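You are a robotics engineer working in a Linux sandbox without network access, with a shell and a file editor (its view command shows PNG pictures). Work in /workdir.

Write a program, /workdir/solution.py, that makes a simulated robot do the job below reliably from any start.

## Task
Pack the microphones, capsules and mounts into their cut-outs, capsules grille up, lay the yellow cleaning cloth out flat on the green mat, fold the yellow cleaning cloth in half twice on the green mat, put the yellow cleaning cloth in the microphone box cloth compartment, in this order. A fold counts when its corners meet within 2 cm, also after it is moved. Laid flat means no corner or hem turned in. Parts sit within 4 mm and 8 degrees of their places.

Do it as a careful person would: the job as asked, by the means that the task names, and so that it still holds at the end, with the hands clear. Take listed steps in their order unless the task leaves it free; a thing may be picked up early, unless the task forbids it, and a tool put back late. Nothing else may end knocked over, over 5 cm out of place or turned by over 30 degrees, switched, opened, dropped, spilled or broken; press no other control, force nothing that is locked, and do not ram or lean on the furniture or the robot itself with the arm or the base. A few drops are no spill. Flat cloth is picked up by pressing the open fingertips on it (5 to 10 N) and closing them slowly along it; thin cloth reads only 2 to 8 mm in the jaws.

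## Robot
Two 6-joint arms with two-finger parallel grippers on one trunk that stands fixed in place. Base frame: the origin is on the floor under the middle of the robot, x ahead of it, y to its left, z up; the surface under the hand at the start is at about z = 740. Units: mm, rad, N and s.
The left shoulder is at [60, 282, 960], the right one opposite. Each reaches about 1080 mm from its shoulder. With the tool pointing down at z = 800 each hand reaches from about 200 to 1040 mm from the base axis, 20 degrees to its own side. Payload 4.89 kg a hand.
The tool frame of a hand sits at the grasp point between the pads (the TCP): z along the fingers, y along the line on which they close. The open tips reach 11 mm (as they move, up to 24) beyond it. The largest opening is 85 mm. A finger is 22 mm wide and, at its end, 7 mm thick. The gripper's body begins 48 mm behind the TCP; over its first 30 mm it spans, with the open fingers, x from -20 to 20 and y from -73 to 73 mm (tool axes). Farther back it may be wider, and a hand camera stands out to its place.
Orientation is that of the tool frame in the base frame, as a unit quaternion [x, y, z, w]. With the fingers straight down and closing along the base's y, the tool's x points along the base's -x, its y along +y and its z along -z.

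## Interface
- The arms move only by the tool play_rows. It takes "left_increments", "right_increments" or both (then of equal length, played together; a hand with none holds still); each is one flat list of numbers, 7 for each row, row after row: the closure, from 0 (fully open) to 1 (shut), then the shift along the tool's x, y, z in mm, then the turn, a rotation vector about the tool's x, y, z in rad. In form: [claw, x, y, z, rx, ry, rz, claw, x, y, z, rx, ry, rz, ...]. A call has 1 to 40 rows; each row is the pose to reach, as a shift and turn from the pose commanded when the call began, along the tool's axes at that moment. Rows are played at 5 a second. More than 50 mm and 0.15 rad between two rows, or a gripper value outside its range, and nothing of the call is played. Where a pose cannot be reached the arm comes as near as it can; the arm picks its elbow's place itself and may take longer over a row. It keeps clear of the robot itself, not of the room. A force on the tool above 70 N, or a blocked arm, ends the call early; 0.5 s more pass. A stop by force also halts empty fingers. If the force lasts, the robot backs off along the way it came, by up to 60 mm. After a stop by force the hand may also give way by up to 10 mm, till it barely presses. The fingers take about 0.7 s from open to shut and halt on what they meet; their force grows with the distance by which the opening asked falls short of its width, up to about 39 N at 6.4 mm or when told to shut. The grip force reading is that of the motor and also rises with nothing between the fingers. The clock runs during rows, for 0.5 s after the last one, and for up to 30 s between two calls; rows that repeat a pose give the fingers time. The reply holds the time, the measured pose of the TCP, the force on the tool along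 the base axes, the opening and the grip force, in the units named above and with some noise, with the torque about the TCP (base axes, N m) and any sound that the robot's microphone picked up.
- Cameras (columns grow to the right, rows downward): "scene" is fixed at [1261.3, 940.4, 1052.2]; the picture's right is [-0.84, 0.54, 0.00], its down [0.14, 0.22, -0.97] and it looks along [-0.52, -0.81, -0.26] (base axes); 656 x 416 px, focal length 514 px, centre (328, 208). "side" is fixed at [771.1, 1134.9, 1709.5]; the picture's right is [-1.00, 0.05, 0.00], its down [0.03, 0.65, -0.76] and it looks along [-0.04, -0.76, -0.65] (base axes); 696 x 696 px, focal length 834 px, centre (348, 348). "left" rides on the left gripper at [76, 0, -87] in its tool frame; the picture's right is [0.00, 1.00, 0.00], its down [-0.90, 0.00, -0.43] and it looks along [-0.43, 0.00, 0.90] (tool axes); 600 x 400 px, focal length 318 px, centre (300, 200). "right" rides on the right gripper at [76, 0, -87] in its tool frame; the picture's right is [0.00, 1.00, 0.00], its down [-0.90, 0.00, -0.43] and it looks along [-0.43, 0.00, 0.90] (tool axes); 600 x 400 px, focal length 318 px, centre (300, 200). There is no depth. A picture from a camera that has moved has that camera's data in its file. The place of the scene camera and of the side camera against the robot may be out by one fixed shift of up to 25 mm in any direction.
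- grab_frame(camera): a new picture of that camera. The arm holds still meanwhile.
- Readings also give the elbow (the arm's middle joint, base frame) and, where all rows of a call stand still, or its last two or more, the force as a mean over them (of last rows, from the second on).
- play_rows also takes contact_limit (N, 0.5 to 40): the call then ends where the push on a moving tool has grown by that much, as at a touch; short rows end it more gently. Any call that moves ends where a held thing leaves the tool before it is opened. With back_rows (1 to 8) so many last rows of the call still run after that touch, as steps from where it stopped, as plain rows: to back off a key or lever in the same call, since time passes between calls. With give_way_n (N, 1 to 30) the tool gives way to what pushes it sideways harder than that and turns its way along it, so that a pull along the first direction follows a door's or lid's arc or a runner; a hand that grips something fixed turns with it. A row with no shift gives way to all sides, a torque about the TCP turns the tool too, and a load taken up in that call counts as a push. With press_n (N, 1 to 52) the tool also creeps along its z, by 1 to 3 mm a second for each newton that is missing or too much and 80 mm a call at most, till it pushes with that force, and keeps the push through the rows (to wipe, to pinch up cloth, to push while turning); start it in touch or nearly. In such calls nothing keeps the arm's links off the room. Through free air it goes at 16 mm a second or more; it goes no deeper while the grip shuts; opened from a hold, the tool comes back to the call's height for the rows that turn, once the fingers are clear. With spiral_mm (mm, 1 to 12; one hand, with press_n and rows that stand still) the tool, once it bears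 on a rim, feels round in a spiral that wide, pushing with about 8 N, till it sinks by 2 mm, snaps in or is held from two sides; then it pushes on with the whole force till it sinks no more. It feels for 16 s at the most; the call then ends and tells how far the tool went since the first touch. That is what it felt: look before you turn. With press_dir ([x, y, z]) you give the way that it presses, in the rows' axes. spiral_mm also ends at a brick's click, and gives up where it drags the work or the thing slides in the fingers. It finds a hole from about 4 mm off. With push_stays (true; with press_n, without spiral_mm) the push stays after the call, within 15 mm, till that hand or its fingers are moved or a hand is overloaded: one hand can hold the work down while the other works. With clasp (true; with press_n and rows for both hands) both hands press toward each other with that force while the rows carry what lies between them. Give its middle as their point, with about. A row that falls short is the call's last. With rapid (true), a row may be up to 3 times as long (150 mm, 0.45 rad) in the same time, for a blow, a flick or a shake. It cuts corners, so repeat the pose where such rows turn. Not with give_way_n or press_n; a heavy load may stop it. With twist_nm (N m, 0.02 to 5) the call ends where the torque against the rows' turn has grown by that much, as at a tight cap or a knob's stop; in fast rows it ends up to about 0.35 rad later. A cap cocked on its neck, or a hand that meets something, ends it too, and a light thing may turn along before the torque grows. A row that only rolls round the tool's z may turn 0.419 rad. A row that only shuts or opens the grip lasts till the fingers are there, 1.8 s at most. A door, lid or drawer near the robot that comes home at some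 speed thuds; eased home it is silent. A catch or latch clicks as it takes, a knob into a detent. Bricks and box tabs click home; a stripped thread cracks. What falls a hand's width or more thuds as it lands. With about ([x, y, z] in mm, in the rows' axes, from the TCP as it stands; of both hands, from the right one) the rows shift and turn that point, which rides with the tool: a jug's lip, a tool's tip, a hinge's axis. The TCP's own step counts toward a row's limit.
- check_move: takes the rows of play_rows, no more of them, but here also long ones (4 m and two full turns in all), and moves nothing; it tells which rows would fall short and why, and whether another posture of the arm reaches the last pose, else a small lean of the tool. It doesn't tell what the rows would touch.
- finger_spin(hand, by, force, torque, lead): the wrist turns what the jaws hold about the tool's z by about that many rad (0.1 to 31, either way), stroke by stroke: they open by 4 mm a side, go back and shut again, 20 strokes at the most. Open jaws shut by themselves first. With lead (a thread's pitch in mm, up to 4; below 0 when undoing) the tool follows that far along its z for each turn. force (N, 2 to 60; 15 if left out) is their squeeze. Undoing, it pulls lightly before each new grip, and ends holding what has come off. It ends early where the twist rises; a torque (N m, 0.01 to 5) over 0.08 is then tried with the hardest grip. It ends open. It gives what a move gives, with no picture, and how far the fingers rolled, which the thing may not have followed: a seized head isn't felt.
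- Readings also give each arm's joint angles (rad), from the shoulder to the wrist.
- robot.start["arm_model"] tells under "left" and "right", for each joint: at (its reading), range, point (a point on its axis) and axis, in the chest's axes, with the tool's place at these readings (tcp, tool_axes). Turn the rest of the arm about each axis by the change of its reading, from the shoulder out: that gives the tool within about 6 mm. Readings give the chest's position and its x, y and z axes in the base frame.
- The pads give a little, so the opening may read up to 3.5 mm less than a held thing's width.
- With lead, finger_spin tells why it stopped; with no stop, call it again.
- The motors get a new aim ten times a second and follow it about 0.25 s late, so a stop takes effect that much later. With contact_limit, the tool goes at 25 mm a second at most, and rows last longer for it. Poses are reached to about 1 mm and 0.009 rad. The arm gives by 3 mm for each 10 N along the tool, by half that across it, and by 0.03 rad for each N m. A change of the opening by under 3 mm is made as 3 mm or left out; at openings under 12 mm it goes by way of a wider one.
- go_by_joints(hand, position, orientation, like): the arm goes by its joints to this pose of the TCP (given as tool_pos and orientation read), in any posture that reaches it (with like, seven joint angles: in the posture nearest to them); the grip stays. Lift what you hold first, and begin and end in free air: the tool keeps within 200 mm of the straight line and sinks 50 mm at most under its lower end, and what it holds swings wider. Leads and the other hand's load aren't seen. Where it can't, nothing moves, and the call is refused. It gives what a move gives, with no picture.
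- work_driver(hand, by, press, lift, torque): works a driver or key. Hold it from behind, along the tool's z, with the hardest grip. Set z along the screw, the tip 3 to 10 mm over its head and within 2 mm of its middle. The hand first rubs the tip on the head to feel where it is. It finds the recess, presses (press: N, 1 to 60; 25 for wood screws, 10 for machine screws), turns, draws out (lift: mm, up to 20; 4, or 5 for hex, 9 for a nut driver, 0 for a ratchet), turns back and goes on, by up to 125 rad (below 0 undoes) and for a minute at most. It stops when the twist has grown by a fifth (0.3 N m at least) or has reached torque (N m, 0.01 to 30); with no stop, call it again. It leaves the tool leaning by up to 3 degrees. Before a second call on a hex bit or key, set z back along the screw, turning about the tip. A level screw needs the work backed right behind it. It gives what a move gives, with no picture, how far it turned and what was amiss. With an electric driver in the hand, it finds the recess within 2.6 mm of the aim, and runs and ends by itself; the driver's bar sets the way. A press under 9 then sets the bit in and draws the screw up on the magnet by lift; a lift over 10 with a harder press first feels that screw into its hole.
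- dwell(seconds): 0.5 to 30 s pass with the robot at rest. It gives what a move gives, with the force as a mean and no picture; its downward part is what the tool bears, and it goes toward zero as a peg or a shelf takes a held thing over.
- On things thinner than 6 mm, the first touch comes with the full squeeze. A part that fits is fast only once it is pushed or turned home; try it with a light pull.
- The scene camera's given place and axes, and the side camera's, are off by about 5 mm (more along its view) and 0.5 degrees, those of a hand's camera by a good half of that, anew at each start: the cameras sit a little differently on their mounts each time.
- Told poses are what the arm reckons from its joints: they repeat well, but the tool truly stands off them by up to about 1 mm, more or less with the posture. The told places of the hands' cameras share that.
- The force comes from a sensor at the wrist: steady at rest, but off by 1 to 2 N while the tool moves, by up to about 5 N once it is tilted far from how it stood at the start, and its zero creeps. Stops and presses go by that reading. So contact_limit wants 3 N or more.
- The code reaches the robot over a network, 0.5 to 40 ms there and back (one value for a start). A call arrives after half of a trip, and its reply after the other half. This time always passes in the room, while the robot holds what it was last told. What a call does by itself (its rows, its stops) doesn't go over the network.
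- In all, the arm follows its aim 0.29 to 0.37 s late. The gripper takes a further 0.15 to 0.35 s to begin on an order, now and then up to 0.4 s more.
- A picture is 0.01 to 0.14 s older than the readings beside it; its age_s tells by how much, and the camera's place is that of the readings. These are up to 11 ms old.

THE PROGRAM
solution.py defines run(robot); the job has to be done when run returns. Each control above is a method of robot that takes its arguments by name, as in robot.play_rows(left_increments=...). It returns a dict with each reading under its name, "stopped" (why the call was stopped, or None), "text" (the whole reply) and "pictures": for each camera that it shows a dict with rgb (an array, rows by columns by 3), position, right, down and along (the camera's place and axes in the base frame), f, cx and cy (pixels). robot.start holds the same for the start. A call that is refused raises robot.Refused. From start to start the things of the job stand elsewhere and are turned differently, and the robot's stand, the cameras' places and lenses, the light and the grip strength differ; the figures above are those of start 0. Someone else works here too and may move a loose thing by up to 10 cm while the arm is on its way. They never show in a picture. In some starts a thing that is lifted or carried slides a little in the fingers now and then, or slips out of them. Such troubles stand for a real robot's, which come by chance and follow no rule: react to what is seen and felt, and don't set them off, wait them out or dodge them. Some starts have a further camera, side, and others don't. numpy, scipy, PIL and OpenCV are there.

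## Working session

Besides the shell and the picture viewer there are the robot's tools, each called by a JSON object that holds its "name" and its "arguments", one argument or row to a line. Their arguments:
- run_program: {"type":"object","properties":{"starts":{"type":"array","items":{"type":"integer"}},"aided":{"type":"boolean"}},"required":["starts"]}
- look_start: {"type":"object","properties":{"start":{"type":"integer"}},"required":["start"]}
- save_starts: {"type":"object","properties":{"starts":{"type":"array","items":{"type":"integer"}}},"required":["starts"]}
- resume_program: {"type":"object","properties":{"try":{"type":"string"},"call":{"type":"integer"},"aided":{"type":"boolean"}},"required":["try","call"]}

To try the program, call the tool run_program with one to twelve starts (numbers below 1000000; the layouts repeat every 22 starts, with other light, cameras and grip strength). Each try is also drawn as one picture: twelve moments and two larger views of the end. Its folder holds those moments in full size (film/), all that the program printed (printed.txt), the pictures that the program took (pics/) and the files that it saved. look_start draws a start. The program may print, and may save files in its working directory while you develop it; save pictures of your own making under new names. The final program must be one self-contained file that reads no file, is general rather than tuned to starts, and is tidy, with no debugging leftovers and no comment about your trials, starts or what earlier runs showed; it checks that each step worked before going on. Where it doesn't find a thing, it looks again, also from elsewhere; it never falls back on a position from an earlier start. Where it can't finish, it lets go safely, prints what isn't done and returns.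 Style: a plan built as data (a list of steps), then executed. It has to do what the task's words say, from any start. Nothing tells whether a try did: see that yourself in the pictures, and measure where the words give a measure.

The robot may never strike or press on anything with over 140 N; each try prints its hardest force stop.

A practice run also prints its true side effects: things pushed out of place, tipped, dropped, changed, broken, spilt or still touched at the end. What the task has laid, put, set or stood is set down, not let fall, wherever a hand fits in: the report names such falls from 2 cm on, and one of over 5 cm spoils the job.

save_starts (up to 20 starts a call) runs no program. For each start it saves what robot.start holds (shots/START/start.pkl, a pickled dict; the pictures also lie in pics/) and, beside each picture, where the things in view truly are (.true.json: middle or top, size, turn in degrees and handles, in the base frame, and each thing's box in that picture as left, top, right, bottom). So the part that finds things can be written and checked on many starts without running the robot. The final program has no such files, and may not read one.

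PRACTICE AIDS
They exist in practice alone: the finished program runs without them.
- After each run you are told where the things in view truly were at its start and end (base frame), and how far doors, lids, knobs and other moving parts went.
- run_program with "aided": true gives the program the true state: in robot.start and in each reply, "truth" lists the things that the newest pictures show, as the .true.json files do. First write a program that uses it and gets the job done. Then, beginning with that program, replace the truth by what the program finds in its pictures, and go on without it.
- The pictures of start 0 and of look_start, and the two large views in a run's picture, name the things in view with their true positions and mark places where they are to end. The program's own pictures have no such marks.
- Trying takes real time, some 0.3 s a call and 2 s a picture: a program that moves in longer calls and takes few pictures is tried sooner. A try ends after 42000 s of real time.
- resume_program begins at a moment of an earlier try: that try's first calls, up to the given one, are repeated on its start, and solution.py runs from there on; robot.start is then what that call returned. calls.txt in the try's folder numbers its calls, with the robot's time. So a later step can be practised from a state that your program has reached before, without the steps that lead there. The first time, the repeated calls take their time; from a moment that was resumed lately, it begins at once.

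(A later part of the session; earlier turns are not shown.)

```bash
cd /workdir; cat fake6.py; cat u1.py; cat u4.py; cat u5.py; cat u6.py; cat u7.py; cat u9.py; ls runs
```

```text
"""Dry run of the final-form program on a painted world."""
from fake2 import *
import time,re
from multiprocessing import Pool
def one(n):
    f=Fake2(int(n)); d=f'/tmp/f{n}'; os.makedirs(d,exist_ok=True); os.chdir(d); os.environ['W']='2.9'
    G={}; exec(compile(open('/workdir/solution.py').read(),'/workdir/solution.py','exec'),G); S,P,F,D=(G[k] for k in('Scene','Packer','Flattener','Folder'))
    def lb(j): j.box=f.box.copy(); j.errors['left']=np.zeros(6)
    def insp(j,a=0): f.box=j.box; return j.look('left',j.box,340)
    S.locate_box=lb; S.calibrate=lambda j,h:j.errors.setdefault(h,np.zeros(6)); S.inspect=insp; S.track_box=lambda j,p:True; P.pack=lambda j,a,b:None; P.check=lambda j:None; D.check_stowed=lambda j:None
    c=np.array(layout(n)['yellow cleaning cloth'][0]['own_corners'],float); heap=cv2.convexHull(np.float32(dv.within(f.mat,np.r_[c,[c[:3].mean(0)+[60,-10,0]]])[:,:2]))[:,0].astype(float)
    see=S.see_cloth; k=[0]; x0=-110 if n==15 else -178; y0=-188
    def ear(i):
        s=square(x0,y0,294,294); p=s[i]; return np.array([*s[:i],p+.1*(s[i-1]-p),p+.1*(s[(i+1)%4]-p),*s[i+1:]])
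    polys=[heap,np.array([(x0+230,-205),(x0+260,-60),(x0+200,190),(x0+60,30)],float),ear(2),ear(0),ear(1),square(x0,y0,294,294),square(max(x0+150,-20)-150,-200,300,150),square(-87,-198,148,150)]
    def see2(j,*a):
        f.poly=polys[min(k[0],7)]; k[0]+=1; return see(j,*a)
    S.see_cloth=see2
    pr=f.play_rows
    def pr2(**kw):
        st=None
        if kw.get('contact_limit')==3: kw['left_increments']=kw['left_increments'][:28]; st='touch'
        return dict(pr(**kw),stopped=st,left_grip_force=20,right_grip_force=20)
    f.play_rows=pr2; t=time.time()
    G['run'](f); L=open('log.txt').read().split('\n'); out=[]
    for l in L:
        m=re.match(r'(SPREAD \S+ \S+|DRAW|FETCH \w+|DRAPE.*|LOST.*|MEET.*|FAILED.*|Trace.*|  File.*|\w*Error.*|parking.*)',l)
        if m: out.append(m[1].replace('SPREAD ','S').replace('DRAPE True','D'))
    return f'{n} t={f.t:.0f} cpu={time.time()-t:.0f} '+'; '.join(out)[:600]
if __name__=='__main__':
    with Pool(2) as p:
        for r in p.imap(one,[int(a) for a in sys.argv[1:]] or range(22)): print(r,flush=True)
"""Loads the final-form code as a module F, with picture loader."""
import pickle,cv2,numpy as np,glob,types,sys
F=types.ModuleType('F'); src=''.join(open(f).read() for f in sorted(glob.glob('/workdir/fin/[a-j]_*.py')))
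F.log=lambda *a: print(*a) if F.VERB else None; F.VERB=False
exec(compile(src,'fin','exec'),F.__dict__)
np.set_printoptions(precision=1,suppress=True,linewidth=200,legacy='1.25')
def load(f):
    d=pickle.load(open(f,'rb')); d['rgb']=cv2.imdecode(d['png'],cv2.IMREAD_COLOR)
    for k in('position','right','down','along'): d[k]=np.array(d[k],float)
    h='left' if 'left' in f.split('/')[-1] else 'right'; d['hand']=h
    d['opening']=d['reading'].get(h+'_opening',85)
    return d
"""Event table for final-form runs."""
import sys,glob,re,numpy as np
run=sys.argv[1]; ds=[f'runs/{run}_start{s}' for s in sys.argv[2:]] or sorted(glob.glob(f'runs/{run}_*'))
for d in ds:
    out=[]; t=0
    for l in open(d+'/log.txt'):
        l=l.strip(); m=re.match(r'#\d+ t=([\d.]+)',l)
        if m: t=float(m[1])
        if l.startswith('STAGE'):
            s=eval(l[6:])
            if s['name']=='look': out.append(f"[{s['pic']}:{s.get('area',0):.2f}{'/'+'.'.join(str(int(max(g,0))) for g in s['gaps']) if s.get('area',0)>.85 else ''}]")
            else: out.append(f"<{s['name']} p{s['pic']} sp{s['spread']:.0f} top{s['top']:.0f}>")
        elif l.startswith('STEP lay'): out.append(f'\n  LAY@{t:.0f}')
        elif l.startswith('SPREAD'): w=l.split(); out.append(f"S{w[1]}:{w[2]}")
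        elif l.startswith(('DRAW','FETCH')): out.append(l.split()[0])
        elif l.startswith(('LOST','MEET','STRIP','FACES','LAID','MEASURED','STOWED','Trace')): out.append(re.sub(r'\s+',' ',l)[:75])
        elif l.startswith('FAILED'): out.append('FAIL '+l[7:22])
        elif l.startswith('PINCH') and (l.split()[1]!='0' or l.split()[2]!='1'): out.append('P'+re.sub(r"[ '{}]|eft|ight",'',l[6:]))
    print(d[14:],int(d[14:])%22,' '.join(out),f'END {t:.0f}')
"""u5.py RUN cols half scale s:p,p ... : top views round the cloth with true corners"""
from u1 import *
from lay import layout
from t7 import matpose
from mont import mont
ims=[];labs=[]; half=float(sys.argv[3]); sc=float(sys.argv[4])
for a in sys.argv[5:]:
    s,ks=a.split(':'); r=f'runs/{sys.argv[1]}_start{s}'; m=matpose(layout(int(s)%22))
    for k in map(int,ks.split(',')):
        p=load(glob.glob(f'{r}/p{k:03d}_*.pkl')[0]); p['opening']=85
        c=[t for t in p['truth'] if t['name']=='yellow cleaning cloth'][0]; cs=np.array(c['own_corners'],float)
        mid=np.array(c.get('centre') or c.get('middle'),float); z=np.median(cs[:,2])-740+1
        ch=F.Chart(p,np.r_[mid[:2],m[2]],half,z,sc); im=np.ascontiguousarray(ch.rgb.astype(np.uint8))
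        for i,q in enumerate(ch.cell(cs)): cv2.circle(im,tuple(q.round().astype(int).tolist()),2,[(255,0,0),(0,0,255),(255,255,255),(0,0,0)][i],-1)
        ims.append(np.ascontiguousarray(im.transpose(1,0,2)[::-1,::-1])); labs.append(f"{s}:{k} {c['lies_open']} z{(cs[:,2]-740).astype(int).tolist()} top{c['top_z']-740:.0f}")
mont(ims,'v/a.jpg',int(sys.argv[2]),ims[0].shape[1],labs)
import sys,glob,numpy as np
np.set_printoptions(precision=0,suppress=True,linewidth=200)
for d in sorted(glob.glob(f'runs/{sys.argv[1]}_*')):
    S=[eval(l[6:]) for l in open(d+'/log.txt') if l.startswith('STAGE')]
    for i,s in enumerate(S):
        if s['name']=='look' and s.get('area',0)>=.99:
            q=np.array(s['quad']); L=np.linalg.norm(np.roll(q,-1,0)-q,axis=1); u=(np.roll(q,-1,0)-q)/L[:,None]; ang=np.degrees(np.arcsin((u*np.roll(u,1,0)).sum(1)))
            t=np.array(s['true']); o=[np.linalg.norm(t[:,:2]-p,axis=1).argmin() for p in q]; t=t[o]; TL=np.linalg.norm(np.roll(t,-1,0)-t,axis=1)
            why=''.join(c for c,b in zip('LAGMR',[(L<283).any()|(L>312).any(),abs(ang).max()>5.16,max(s['gaps'])>=9.5,(abs(q)>[191,206]).any(),abs(q[:2,1]+194).max()>28]) if b)
            print(d[14:],s['pic'],s['area'],why or 'ok','L',L,'a',round(abs(ang).max()),'g',np.array(s['gaps']),'x',q[:,0].min(),'y',q[:2,1],'| true',s['open'],'L',TL,'z',t[:,2],s['top'])
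"""u7.py DIR cols: all pictures of a resume try; hand pictures as top views, fixed ones cropped"""
from u1 import *
from lay import layout
from t7 import matpose
from mont import mont
r=glob.glob(f'runs/{sys.argv[1]}_*')[0]; m=matpose(layout(int(r.split('start')[1])%22)); ims=[];labs=[]
for f in sorted(glob.glob(r+'/p*.pkl')):
    if len(sys.argv)>3 and str(int(f.split('/')[-1][1:4])) not in sys.argv[3].split(','): continue
    p=load(f); p['opening']=85; c=[t for t in p['truth'] if t['name']=='yellow cleaning cloth']
    if not c: continue
    c=c[0]; cs=np.array(c['own_corners'],float); mid=np.array(c.get('centre') or c.get('middle'),float)
    if 'scene' in f or 'side' in f or abs(p['along'][2])<.6:
        q=F.project(p,mid).astype(int); h=60 if 'scene' in f or 'side' in f else 150; x,y=np.clip(q[0]-h,0,p['rgb'].shape[1]-2*h),np.clip(q[1]-h,0,p['rgb'].shape[0]-2*h); im=cv2.resize(p['rgb'][y:y+2*h,x:x+2*h],(400,400),interpolation=cv2.INTER_CUBIC)
    else:
        half=170 if c['lies_open']>.4 else 120
        ch=F.Chart(p,np.r_[mid[:2],m[2]],half,np.median(cs[:,2])-739,half/200); im=np.ascontiguousarray(ch.rgb.astype(np.uint8))
        for i,q in enumerate(ch.cell(cs)): cv2.circle(im,tuple(q.round().astype(int).tolist()),2,[(255,0,0),(0,0,255),(255,255,255),(0,0,0)][i],-1)
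        im=np.ascontiguousarray(im.transpose(1,0,2)[::-1,::-1])
    ims.append(im); labs.append(f"{f[-13:-4]} z{(cs[:,2]-740).astype(int).tolist()} top{c['top_z']-740:.0f} sp{np.linalg.norm(cs[:,None]-cs,axis=2).max():.0f}")
mont(ims,'v/a.jpg',int(sys.argv[2]),330,labs)
from u1 import *
from lay import layout
from t7 import matpose
import itertools
class R: pass
def rig(s):
    r=R(); r.start=pickle.load(open(f'shots/{s}/start.pkl','rb')); return F.Rig(r)
for s in (1,0,10,20,15):
    m=matpose(layout(s)); G=rig(s); X=F.heading(m[2]); Y=F.heading(m[2]+np.pi/2); res=[]
    for cl,cr,pl,pr,t1 in itertools.product((1,-1),(1,-1),np.arange(-.3,.5,.1),np.arange(0,.8,.1),(.7,.5,.35,.2,0)):
        t0=.85; rows={}
        ok=True
        for h,c,p,y in(('left',cl,pl,-62),('right',cr,pr,-185)):
            base=F.tool_down(m[2]+c*np.pi/2,c*p)   # p>0: fingers point to +y
            P=[(-217,-20,-t0),(-217,5,-t0),(-170,70,-.5*t0),(-95,135,0),(-10,100,t1*.6),(40,12,t1)]
            rows[h]=[(F.placed(m,[x,y,z]),F.tilted(base,X,t),o) for (x,z,t),o in zip(P,(60,0,0,0,0,16))]
            rolls=[G.arms[h].posture(*r[:2])[1] for r in rows[h]]
            ok&=all(G.arms[h].reaches(*r[:2],3) for r in rows[h]) and abs(np.diff(rolls)).max()<2
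        if ok and G.gap(rows)>4: res.append((-t1,round(abs(pl)+pr*.5,2),cl,cr,round(pl,1),round(pr,1),round(G.gap(rows))))
    print(s,len(res),sorted(res)[:4]); print('   ',[sorted(r for r in res if r[0]==-t)[:1] for t in(.5,.35,.2)])
003_start0
004_start0
005_start0
006_start1
006_start13
006_start4
006_start7
007_start0
007_start13
007_start2
007_start20
007_start7
007_start9
008_start13
009_start0
010_start0
010_start10
010_start14
010_start15
010_start20
010_start7
011_start10
011_start23
011_start25
011_start27
011_start30
011_start33
011_start35
011_start38
011_start41
011_start42
012_start0
012_start10
012_start14
012_start15
012_start17
012_start2
012_start20
012_start7
012_start9
013_start0
013_start10
013_start12
013_start14
013_start15
013_start17
013_start2
013_start20
013_start3
013_start5
013_start7
013_start9
014_start0
015_start7
016_start7
017_start0
018_start0
018_start1
018_start11
018_start14
018_start15
018_start17
018_start19
018_start2
018_start20
018_start3
018_start7
018_start9
019_start1
020_start1
021_start1
022_start1
023_start1
024_start1
025_start1
026_start1
027_start1
028_start1
029_start1
030_start1
031_start1
032_start1
033_start101
033_start1100
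033_start1211
033_start1322
033_start212
033_start323
033_start434
033_start545
033_start656
033_start767
033_start878
033_start989
034_start2002
034_start2003
034_start2004
034_start2007
034_start2008
034_start2009
034_start2012
034_start2014
034_start2016
034_start2017
034_start2021
034_start2022
035_start1
036_start1
037_start1
038_start1
```

```bash
cd /workdir; ls runs/038*; grep -v '^  #' runs/038*/log.txt 2>/dev/null | head -80; find runs/038* -name 'log.txt'; cat x3.py
```

```text
calls.txt
film
film.png
log.txt
p001_left.pkl
p002_left.pkl
p003_left.pkl
p004_left.pkl
p005_side.pkl
p006_side.pkl
p007_side.pkl
p008_left.pkl
p009_left.pkl
p010_left.pkl
p011_left.pkl
p012_left.pkl
p013_left.pkl
p014_left.pkl
p015_left.pkl
p016_left.pkl
p017_side.pkl
p018_scene.pkl
p019_side.pkl
p020_left.pkl
p021_left.pkl
p022_left.pkl
pics
printed.txt
solution.py
STAGE {'name': 'fold1', 'pic': 1, 't': 346.3, 'true': [[128.0, -57.0, 15.0], [-160.0, -52.0, 8.0], [-169.0, -55.0, 1.0], [126.0, -57.0, 7.0]], 'open': 0.52, 'top': 15.0, 'spread': 297.0, 'spread3': 297.0, 'area': 0.523, 'quad': [[-170.0, -198.0], [128.0, -201.0], [132.0, -54.0], [-168.0, -48.0]], 'gaps': [2.3, 1.2, -3.0, 5.4]}
MEASURED [298.4 147.3 300.8 149.8] [2.3, 1.2, -3.0, 5.4]
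PLAN [(-1, -0.1), (1, 0.2)]
STAGE {'name': 'fold1', 'pic': 2, 't': 365.0, 'true': [[63.0, -55.0, 15.0], [-229.0, -53.0, 7.0], [-233.0, -56.0, -6.0], [61.0, -56.0, 8.0]], 'open': 0.53, 'top': 15.0, 'spread': 296.0, 'spread3': 297.0, 'area': 0.513, 'quad': [[-232.0, -198.0], [65.0, -200.0], [66.0, -52.0], [-229.0, -49.0]], 'gaps': [6.2, 1.5, -1.4, 2.3]}
MEASURED [296.3 147.9 294.5 149.1] [6.2, 1.5, -1.4, 2.3]
QUAD [[-232.0, -198.0], [65.0, -200.0], [66.0, -52.0], [-229.0, -49.0]]
PLAN [(-1, -0.1), (1, 0.2)]
STAGE {'name': 'fold1', 'pic': 3, 't': 383.7, 'true': [[58.0, -52.0, 15.0], [-234.0, -53.0, 7.0], [-238.0, -55.0, -7.0], [56.0, -54.0, 7.0]], 'open': 0.49, 'top': 15.0, 'spread': 296.0, 'spread3': 296.0, 'area': 0.513, 'quad': [[-232.0, -198.0], [60.0, -197.0], [62.0, -49.0], [-234.0, -49.0]], 'gaps': [1.2, 1.6, -2.4, -1.1]}
MEASURED [292.3 148.3 296.5 148.6] [1.2, 1.6, -2.4, -1.1]
QUAD [[-232.0, -198.0], [60.0, -197.0], [62.0, -49.0], [-234.0, -49.0]]
DEPTH left 16.9631760878691
DEPTH right 14.595379426699196
PLAN [(1, -0.0), (1, 0.5)]
PEEK below 4 [[58.0, -52.0, 15.0], [-234.0, -53.0, 7.0], [-238.0, -55.0, -7.0], [56.0, -54.0, 7.0]] sp 296.0 [[-196.0, -61.0, -9.0], [-201.0, -183.0, -8.0]] [61.1, 60.2]
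PEEK gripped 5 [[55.0, -53.0, 14.0], [-232.0, -54.0, 19.0], [-234.0, -57.0, 21.0], [55.0, -55.0, 8.0]] sp 290.0 [[-218.0, -61.0, 7.0], [-221.0, -186.0, 7.0]] [1.9, 1.9]
PEEK apex 6 [[57.0, -53.0, 12.0], [-80.0, -53.0, 140.0], [-81.0, -58.0, 145.0], [55.0, -55.0, 6.0]] sp 194.0 [[-81.0, -61.0, 122.0], [-83.0, -186.0, 122.0]] [1.9, 1.9]
PEEK laid 7 [[60.0, -54.0, 2.0], [54.0, -54.0, 25.0], [55.0, -59.0, 30.0], [58.0, -53.0, 0.0]] sp 31.0 [[45.0, -61.0, 9.0], [46.0, -185.0, 13.0]] [1.9, 1.9]
STAGE {'name': 'fold2', 'pic': 9, 't': 412.9, 'true': [[60.0, -53.0, 1.0], [67.0, -52.0, 1.0], [68.0, -53.0, 5.0], [58.0, -53.0, 1.0]], 'open': 0.26, 'top': 16.0, 'spread': 10.0, 'spread3': 11.0, 'area': 0.261, 'quad': [[-78.0, -200.0], [70.0, -198.0], [71.0, -51.0], [-80.0, -50.0]], 'gaps': [0.0, 1.4, 2.2, 1.6]}
MEASURED [148.5 147.3 150.5 150. ] [0.0, 1.4, 2.2, 1.6]
PLAN [(-1, -0.1), (1, 0.1)]
STAGE {'name': 'fold2', 'pic': 10, 't': 425.9, 'true': [[65.0, -51.0, 1.0], [71.0, -49.0, 1.0], [73.0, -49.0, 4.0], [63.0, -52.0, 1.0]], 'open': 0.26, 'top': 16.0, 'spread': 11.0, 'spread3': 11.0, 'area': 0.261, 'quad': [[-45.0, -220.0], [101.0, -192.0], [75.0, -47.0], [-73.0, -72.0]], 'gaps': [-0.5, 2.5, 2.7, 1.6]}
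MEASURED [149.2 147.5 149.7 149.6] [-0.5, 2.5, 2.7, 1.6]
PLAN [(-1, -0.2), (1, 0.2)]
STAGE {'name': 'fold2', 'pic': 14, 't': 450.9, 'true': [[-106.0, -63.0, 1.0], [-100.0, -62.0, 1.0], [-99.0, -63.0, 5.0], [-107.0, -62.0, 1.0]], 'open': 0.25, 'top': 8.0, 'spread': 9.0, 'spread3': 9.0, 'area': 0.252, 'quad': [[-241.0, -211.0], [-97.0, -207.0], [-92.0, -55.0], [-238.0, -65.0]], 'gaps': [2.9, 2.7, 7.2, -2.1]}
MEASURED [143.9 151.8 146.3 145.6] [2.9, 2.7, 7.2, -2.1]
QUAD [[-241.0, -211.0], [-97.0, -207.0], [-92.0, -55.0], [-238.0, -65.0]]
PLAN [(-1, -0.1), (1, 0.2)]
STAGE {'name': 'fold2', 'pic': 15, 't': 467.2, 'true': [[-114.0, -61.0, 1.0], [-109.0, -60.0, 1.0], [-107.0, -60.0, 5.0], [-115.0, -59.0, 1.0]], 'open': 0.24, 'top': 7.0, 'spread': 8.0, 'spread3': 9.0, 'area': 0.236, 'quad': [[-239.0, -210.0], [-102.0, -204.0], [-102.0, -56.0], [-242.0, -65.0]], 'gaps': [3.0, 1.1, 4.5, 3.0]}
MEASURED [136.4 149.  139.5 145.1] [3.0, 1.1, 4.5, 3.0]
QUAD [[-239.0, -210.0], [-102.0, -204.0], [-102.0, -56.0], [-242.0, -65.0]]
PLAN [(1, 0.1), (1, 0.5)]
STOW 0.9999999999999887 0.65
PEEK below 16 [[-114.0, -61.0, 1.0], [-109.0, -60.0, 1.0], [-107.0, -60.0, 5.0], [-115.0, -59.0, 1.0]] sp 9.0 [[-197.0, -76.0, -9.0], [-201.0, -196.0, -8.0]] [61.1, 60.2]
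PEEK gripped 17 [[-119.0, -63.0, 1.0], [-114.0, -62.0, 1.0], [-113.0, -62.0, 5.0], [-120.0, -62.0, 1.0]] sp 8.0 [[-218.0, -77.0, 7.0], [-221.0, -198.0, 7.0]] [7.0, 4.5]
PEEK hang 18 [[260.0, -287.0, 72.0], [261.0, -284.0, 69.0], [266.0, -284.0, 69.0], [258.0, -289.0, 71.0]] sp 10.0 [[255.0, -303.0, 174.0], [257.0, -424.0, 174.0]] [6.7, 3.5]
PEEK laid 19 [[152.0, -290.0, 9.0], [158.0, -288.0, 9.0], [159.0, -288.0, 12.0], [152.0, -289.0, 9.0]] sp 8.0 [[56.0, -307.0, 22.0], [58.0, -428.0, 22.0]] [6.4, 3.5]
track [ 1.3 -0.7] 0.24 0.64
STOWED [137.  151.4] 86.5
track [-0.3 -0.4] -0.07 0.56
STOWED [140.9 151.9] 88.9
track [0.8 0.2] 0.1 0.72
STOWED [136.8 151.8] 85.9
STAGE {'name': 'stowed', 'pic': 22, 't': 512.0, 'true': [[80.0, -204.0, 1.0], [89.0, -218.0, 1.0], [104.0, -192.0, 1.0], [74.0, -214.0, 0.0]], 'open': 0.22, 'top': 49.0, 'spread': 37.0, 'spread3': 37.0}
Traceback (most recent call last):
  File "solution.py", line 1769, in run
    try: main(DevRobot(robot))
         ~~~~^^^^^^^^^^^^^^^^^
  File "solution.py", line 1862, in main
    c=to_edge(f,c,28,150,4,300.); stow(f,c)
                                  ~~~~^^^^^
  File "solution.py", line 1858, in stow
    f.check_stowed()
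    ~~~~~~~~~~~~~~^^
  File "solution.py", line 1763, in cs
    try: _cs(f)
         ~~~^^^
  File "solution.py", line 1655, in check_stowed
    raise Halt("the cloth does not lie folded in its compartment")
<run_path>.Halt: the cloth does not lie folded in its compartment

runs/038_start1/log.txt
def peek(f,name,cam='scene'):
    f.rig.picture(cam); c,o,z=truth(f.scene); log('PEEK',name,f.rig.robot.n,c.round().tolist(),'sp',np.linalg.norm(c[:,None]-c,axis=2).max().round(),[within(f.scene.mat,a.tip).round().tolist() for a in f.arms.values()],[f.rig.read(h,'opening') for h in HANDS])
def lay(f,grips,courses,way,rolls,spares):
    ways={h:[f.low(h,p+UP*s,tilted(grips[h].last_axes,way,r)) for p,r,s in zip(c,rolls[h],spares)] for h,c in courses.items()}
    return f.follow(ways,25.)
def withdraw(f,grips):
    clear={h:a.tip-24*a.axes[:,2] for h,a in f.arms.items()}
    f.rig.move(step=8,**{h:[(None,None,14.),(p,),(p+UP*30,)] for h,p in clear.items()})
    f.rig.move(**{h:[(p+UP*90,grips[h].last_axes)] for h,p in clear.items()})
def fold2(f,inset):
    way,middle=-f.mat_axis(),f.scene.on_mat(-70,RIGHT_HEM+72)
    grips,courses=f.halving(f.corners,Hold(None,None,44.,lean=.16),(inset,10.),middle,way,2)
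    assert f.pinch_strip(grips) and f.hang(grips,courses,15)
    peek(f,'hang2'); f.lay_on_side(grips,courses,way)
def regrip(f,c,insets,bite,w,tilt=.15):
    sc=f.scene; hold=Hold(None,None,w,lean=.16,tilt=tilt); nr,fr,fl,nl=c
    length=np.linalg.norm(fr+fl-nr-nl)/2-bite; out=np.cross(UP,unit(nl-nr)); way=-f.mat_axis()
    right,left=(k-out*(bite-w/2) for k in(nr,nl))
    return *f.drape(right,left,hold,insets,sc.on_mat(-66,RIGHT_HEM+72,4*LAYER+.7),way,length+2),way,out
def s4(f,c):
    grips,courses,way,out=regrip(f,c,(15.,13.),24.,40.)
    assert f.pinch(grips,4,1.,ONE_FOLD); peek(f,'pinched')
    for z in(45,90):
        f.follow({h:[(at(a.tip,TABLE+z),)] for h,a in f.arms.items()},25.); peek(f,f'up{z}')
    assert f.hang(grips,courses,15); peek(f,'hang')
    assert lay(f,grips,courses,way,{h:(0,.3,.5,.45) for h in HANDS},(0,0,0,5)); withdraw(f,grips)
def s6(f,c,inset=35.,bite=26.):
    """right hand lifts the closed corner, the left one scoops the crease"""
    rig=f.rig; grips,courses,way,out=regrip(f,c,(inset,13.),bite,42.)
    L,R=f.arms['left'],f.arms['right']; g=grips['left']; tilt=.75; w=44.
    ax=tilted(g.axes,out,tilt-.15); y=ax[:,1]*np.sign(ax[:,1]@out)
    toe=at(g.tip-out*21,TABLE+1.5)                    # where the pad of the lower finger is to end
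    def pose(toe,o): return toe-y*o/2+UP*(7*abs(y[2])+11*abs(ax[2,0]))+ax[:,2]*(56.7-np.sqrt(57**2-(o/2-6)**2)),ax,o
    rig.move(left=[(at(L.tip,TABLE+120),),pose(toe+out*45+UP*70,w)],right=f.approach({'right':grips['right']},4)['right'][:2])
    assert f.pinch({'right':grips['right']},4,1.,ONE_FOLD)
    r=R.tip
    rig.move(step=15,hold=1,right=[(at(r,TABLE+55)-out*4,)],left=[pose(toe+out*45,w)])
    peek(f,'raised'); rig.picture('left'); rig.picture('side')
    rig.move(step=10,hold=1,left=[pose(toe,w)])
    peek(f,'under'); rig.picture('left')
    rig.move(step=10,right=[(at(r,TABLE+20),)],left=[pose(toe,w)])
    rig.move(left=[pose(toe+UP*.4*k,o) for k,o in enumerate(np.linspace(w,8,6)[1:])]); f.shut(['left']); peek(f,'shut')
    f.follow({h:[(at(a.tip,TABLE+45),),(at(a.tip,TABLE+90),grips[h].axes)] for h,a in f.arms.items()},25.)
    assert f.hang(grips,courses,15); peek(f,'hang')
    assert lay(f,grips,courses,way,{'left':(0,.5,.85,.85),'right':(0,.3,.5,.45)},(0,0,0,5)); withdraw(f,grips)
def main(robot):
    sc,f=setup(robot,(607,68,-134),(846.3,348.7,-45),[-3.3,.2,2.5,-.25,.2,.26]); sc.cloth=sc.on_mat(-30,-120)
    f.corners=look(f,300,150,360.,2.5); fold2(f,32.)
    for s in(s6,s4):
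        c=look(f)
        try: s(f,c)
        except AssertionError: log(traceback.format_exc())
    look(f)
```

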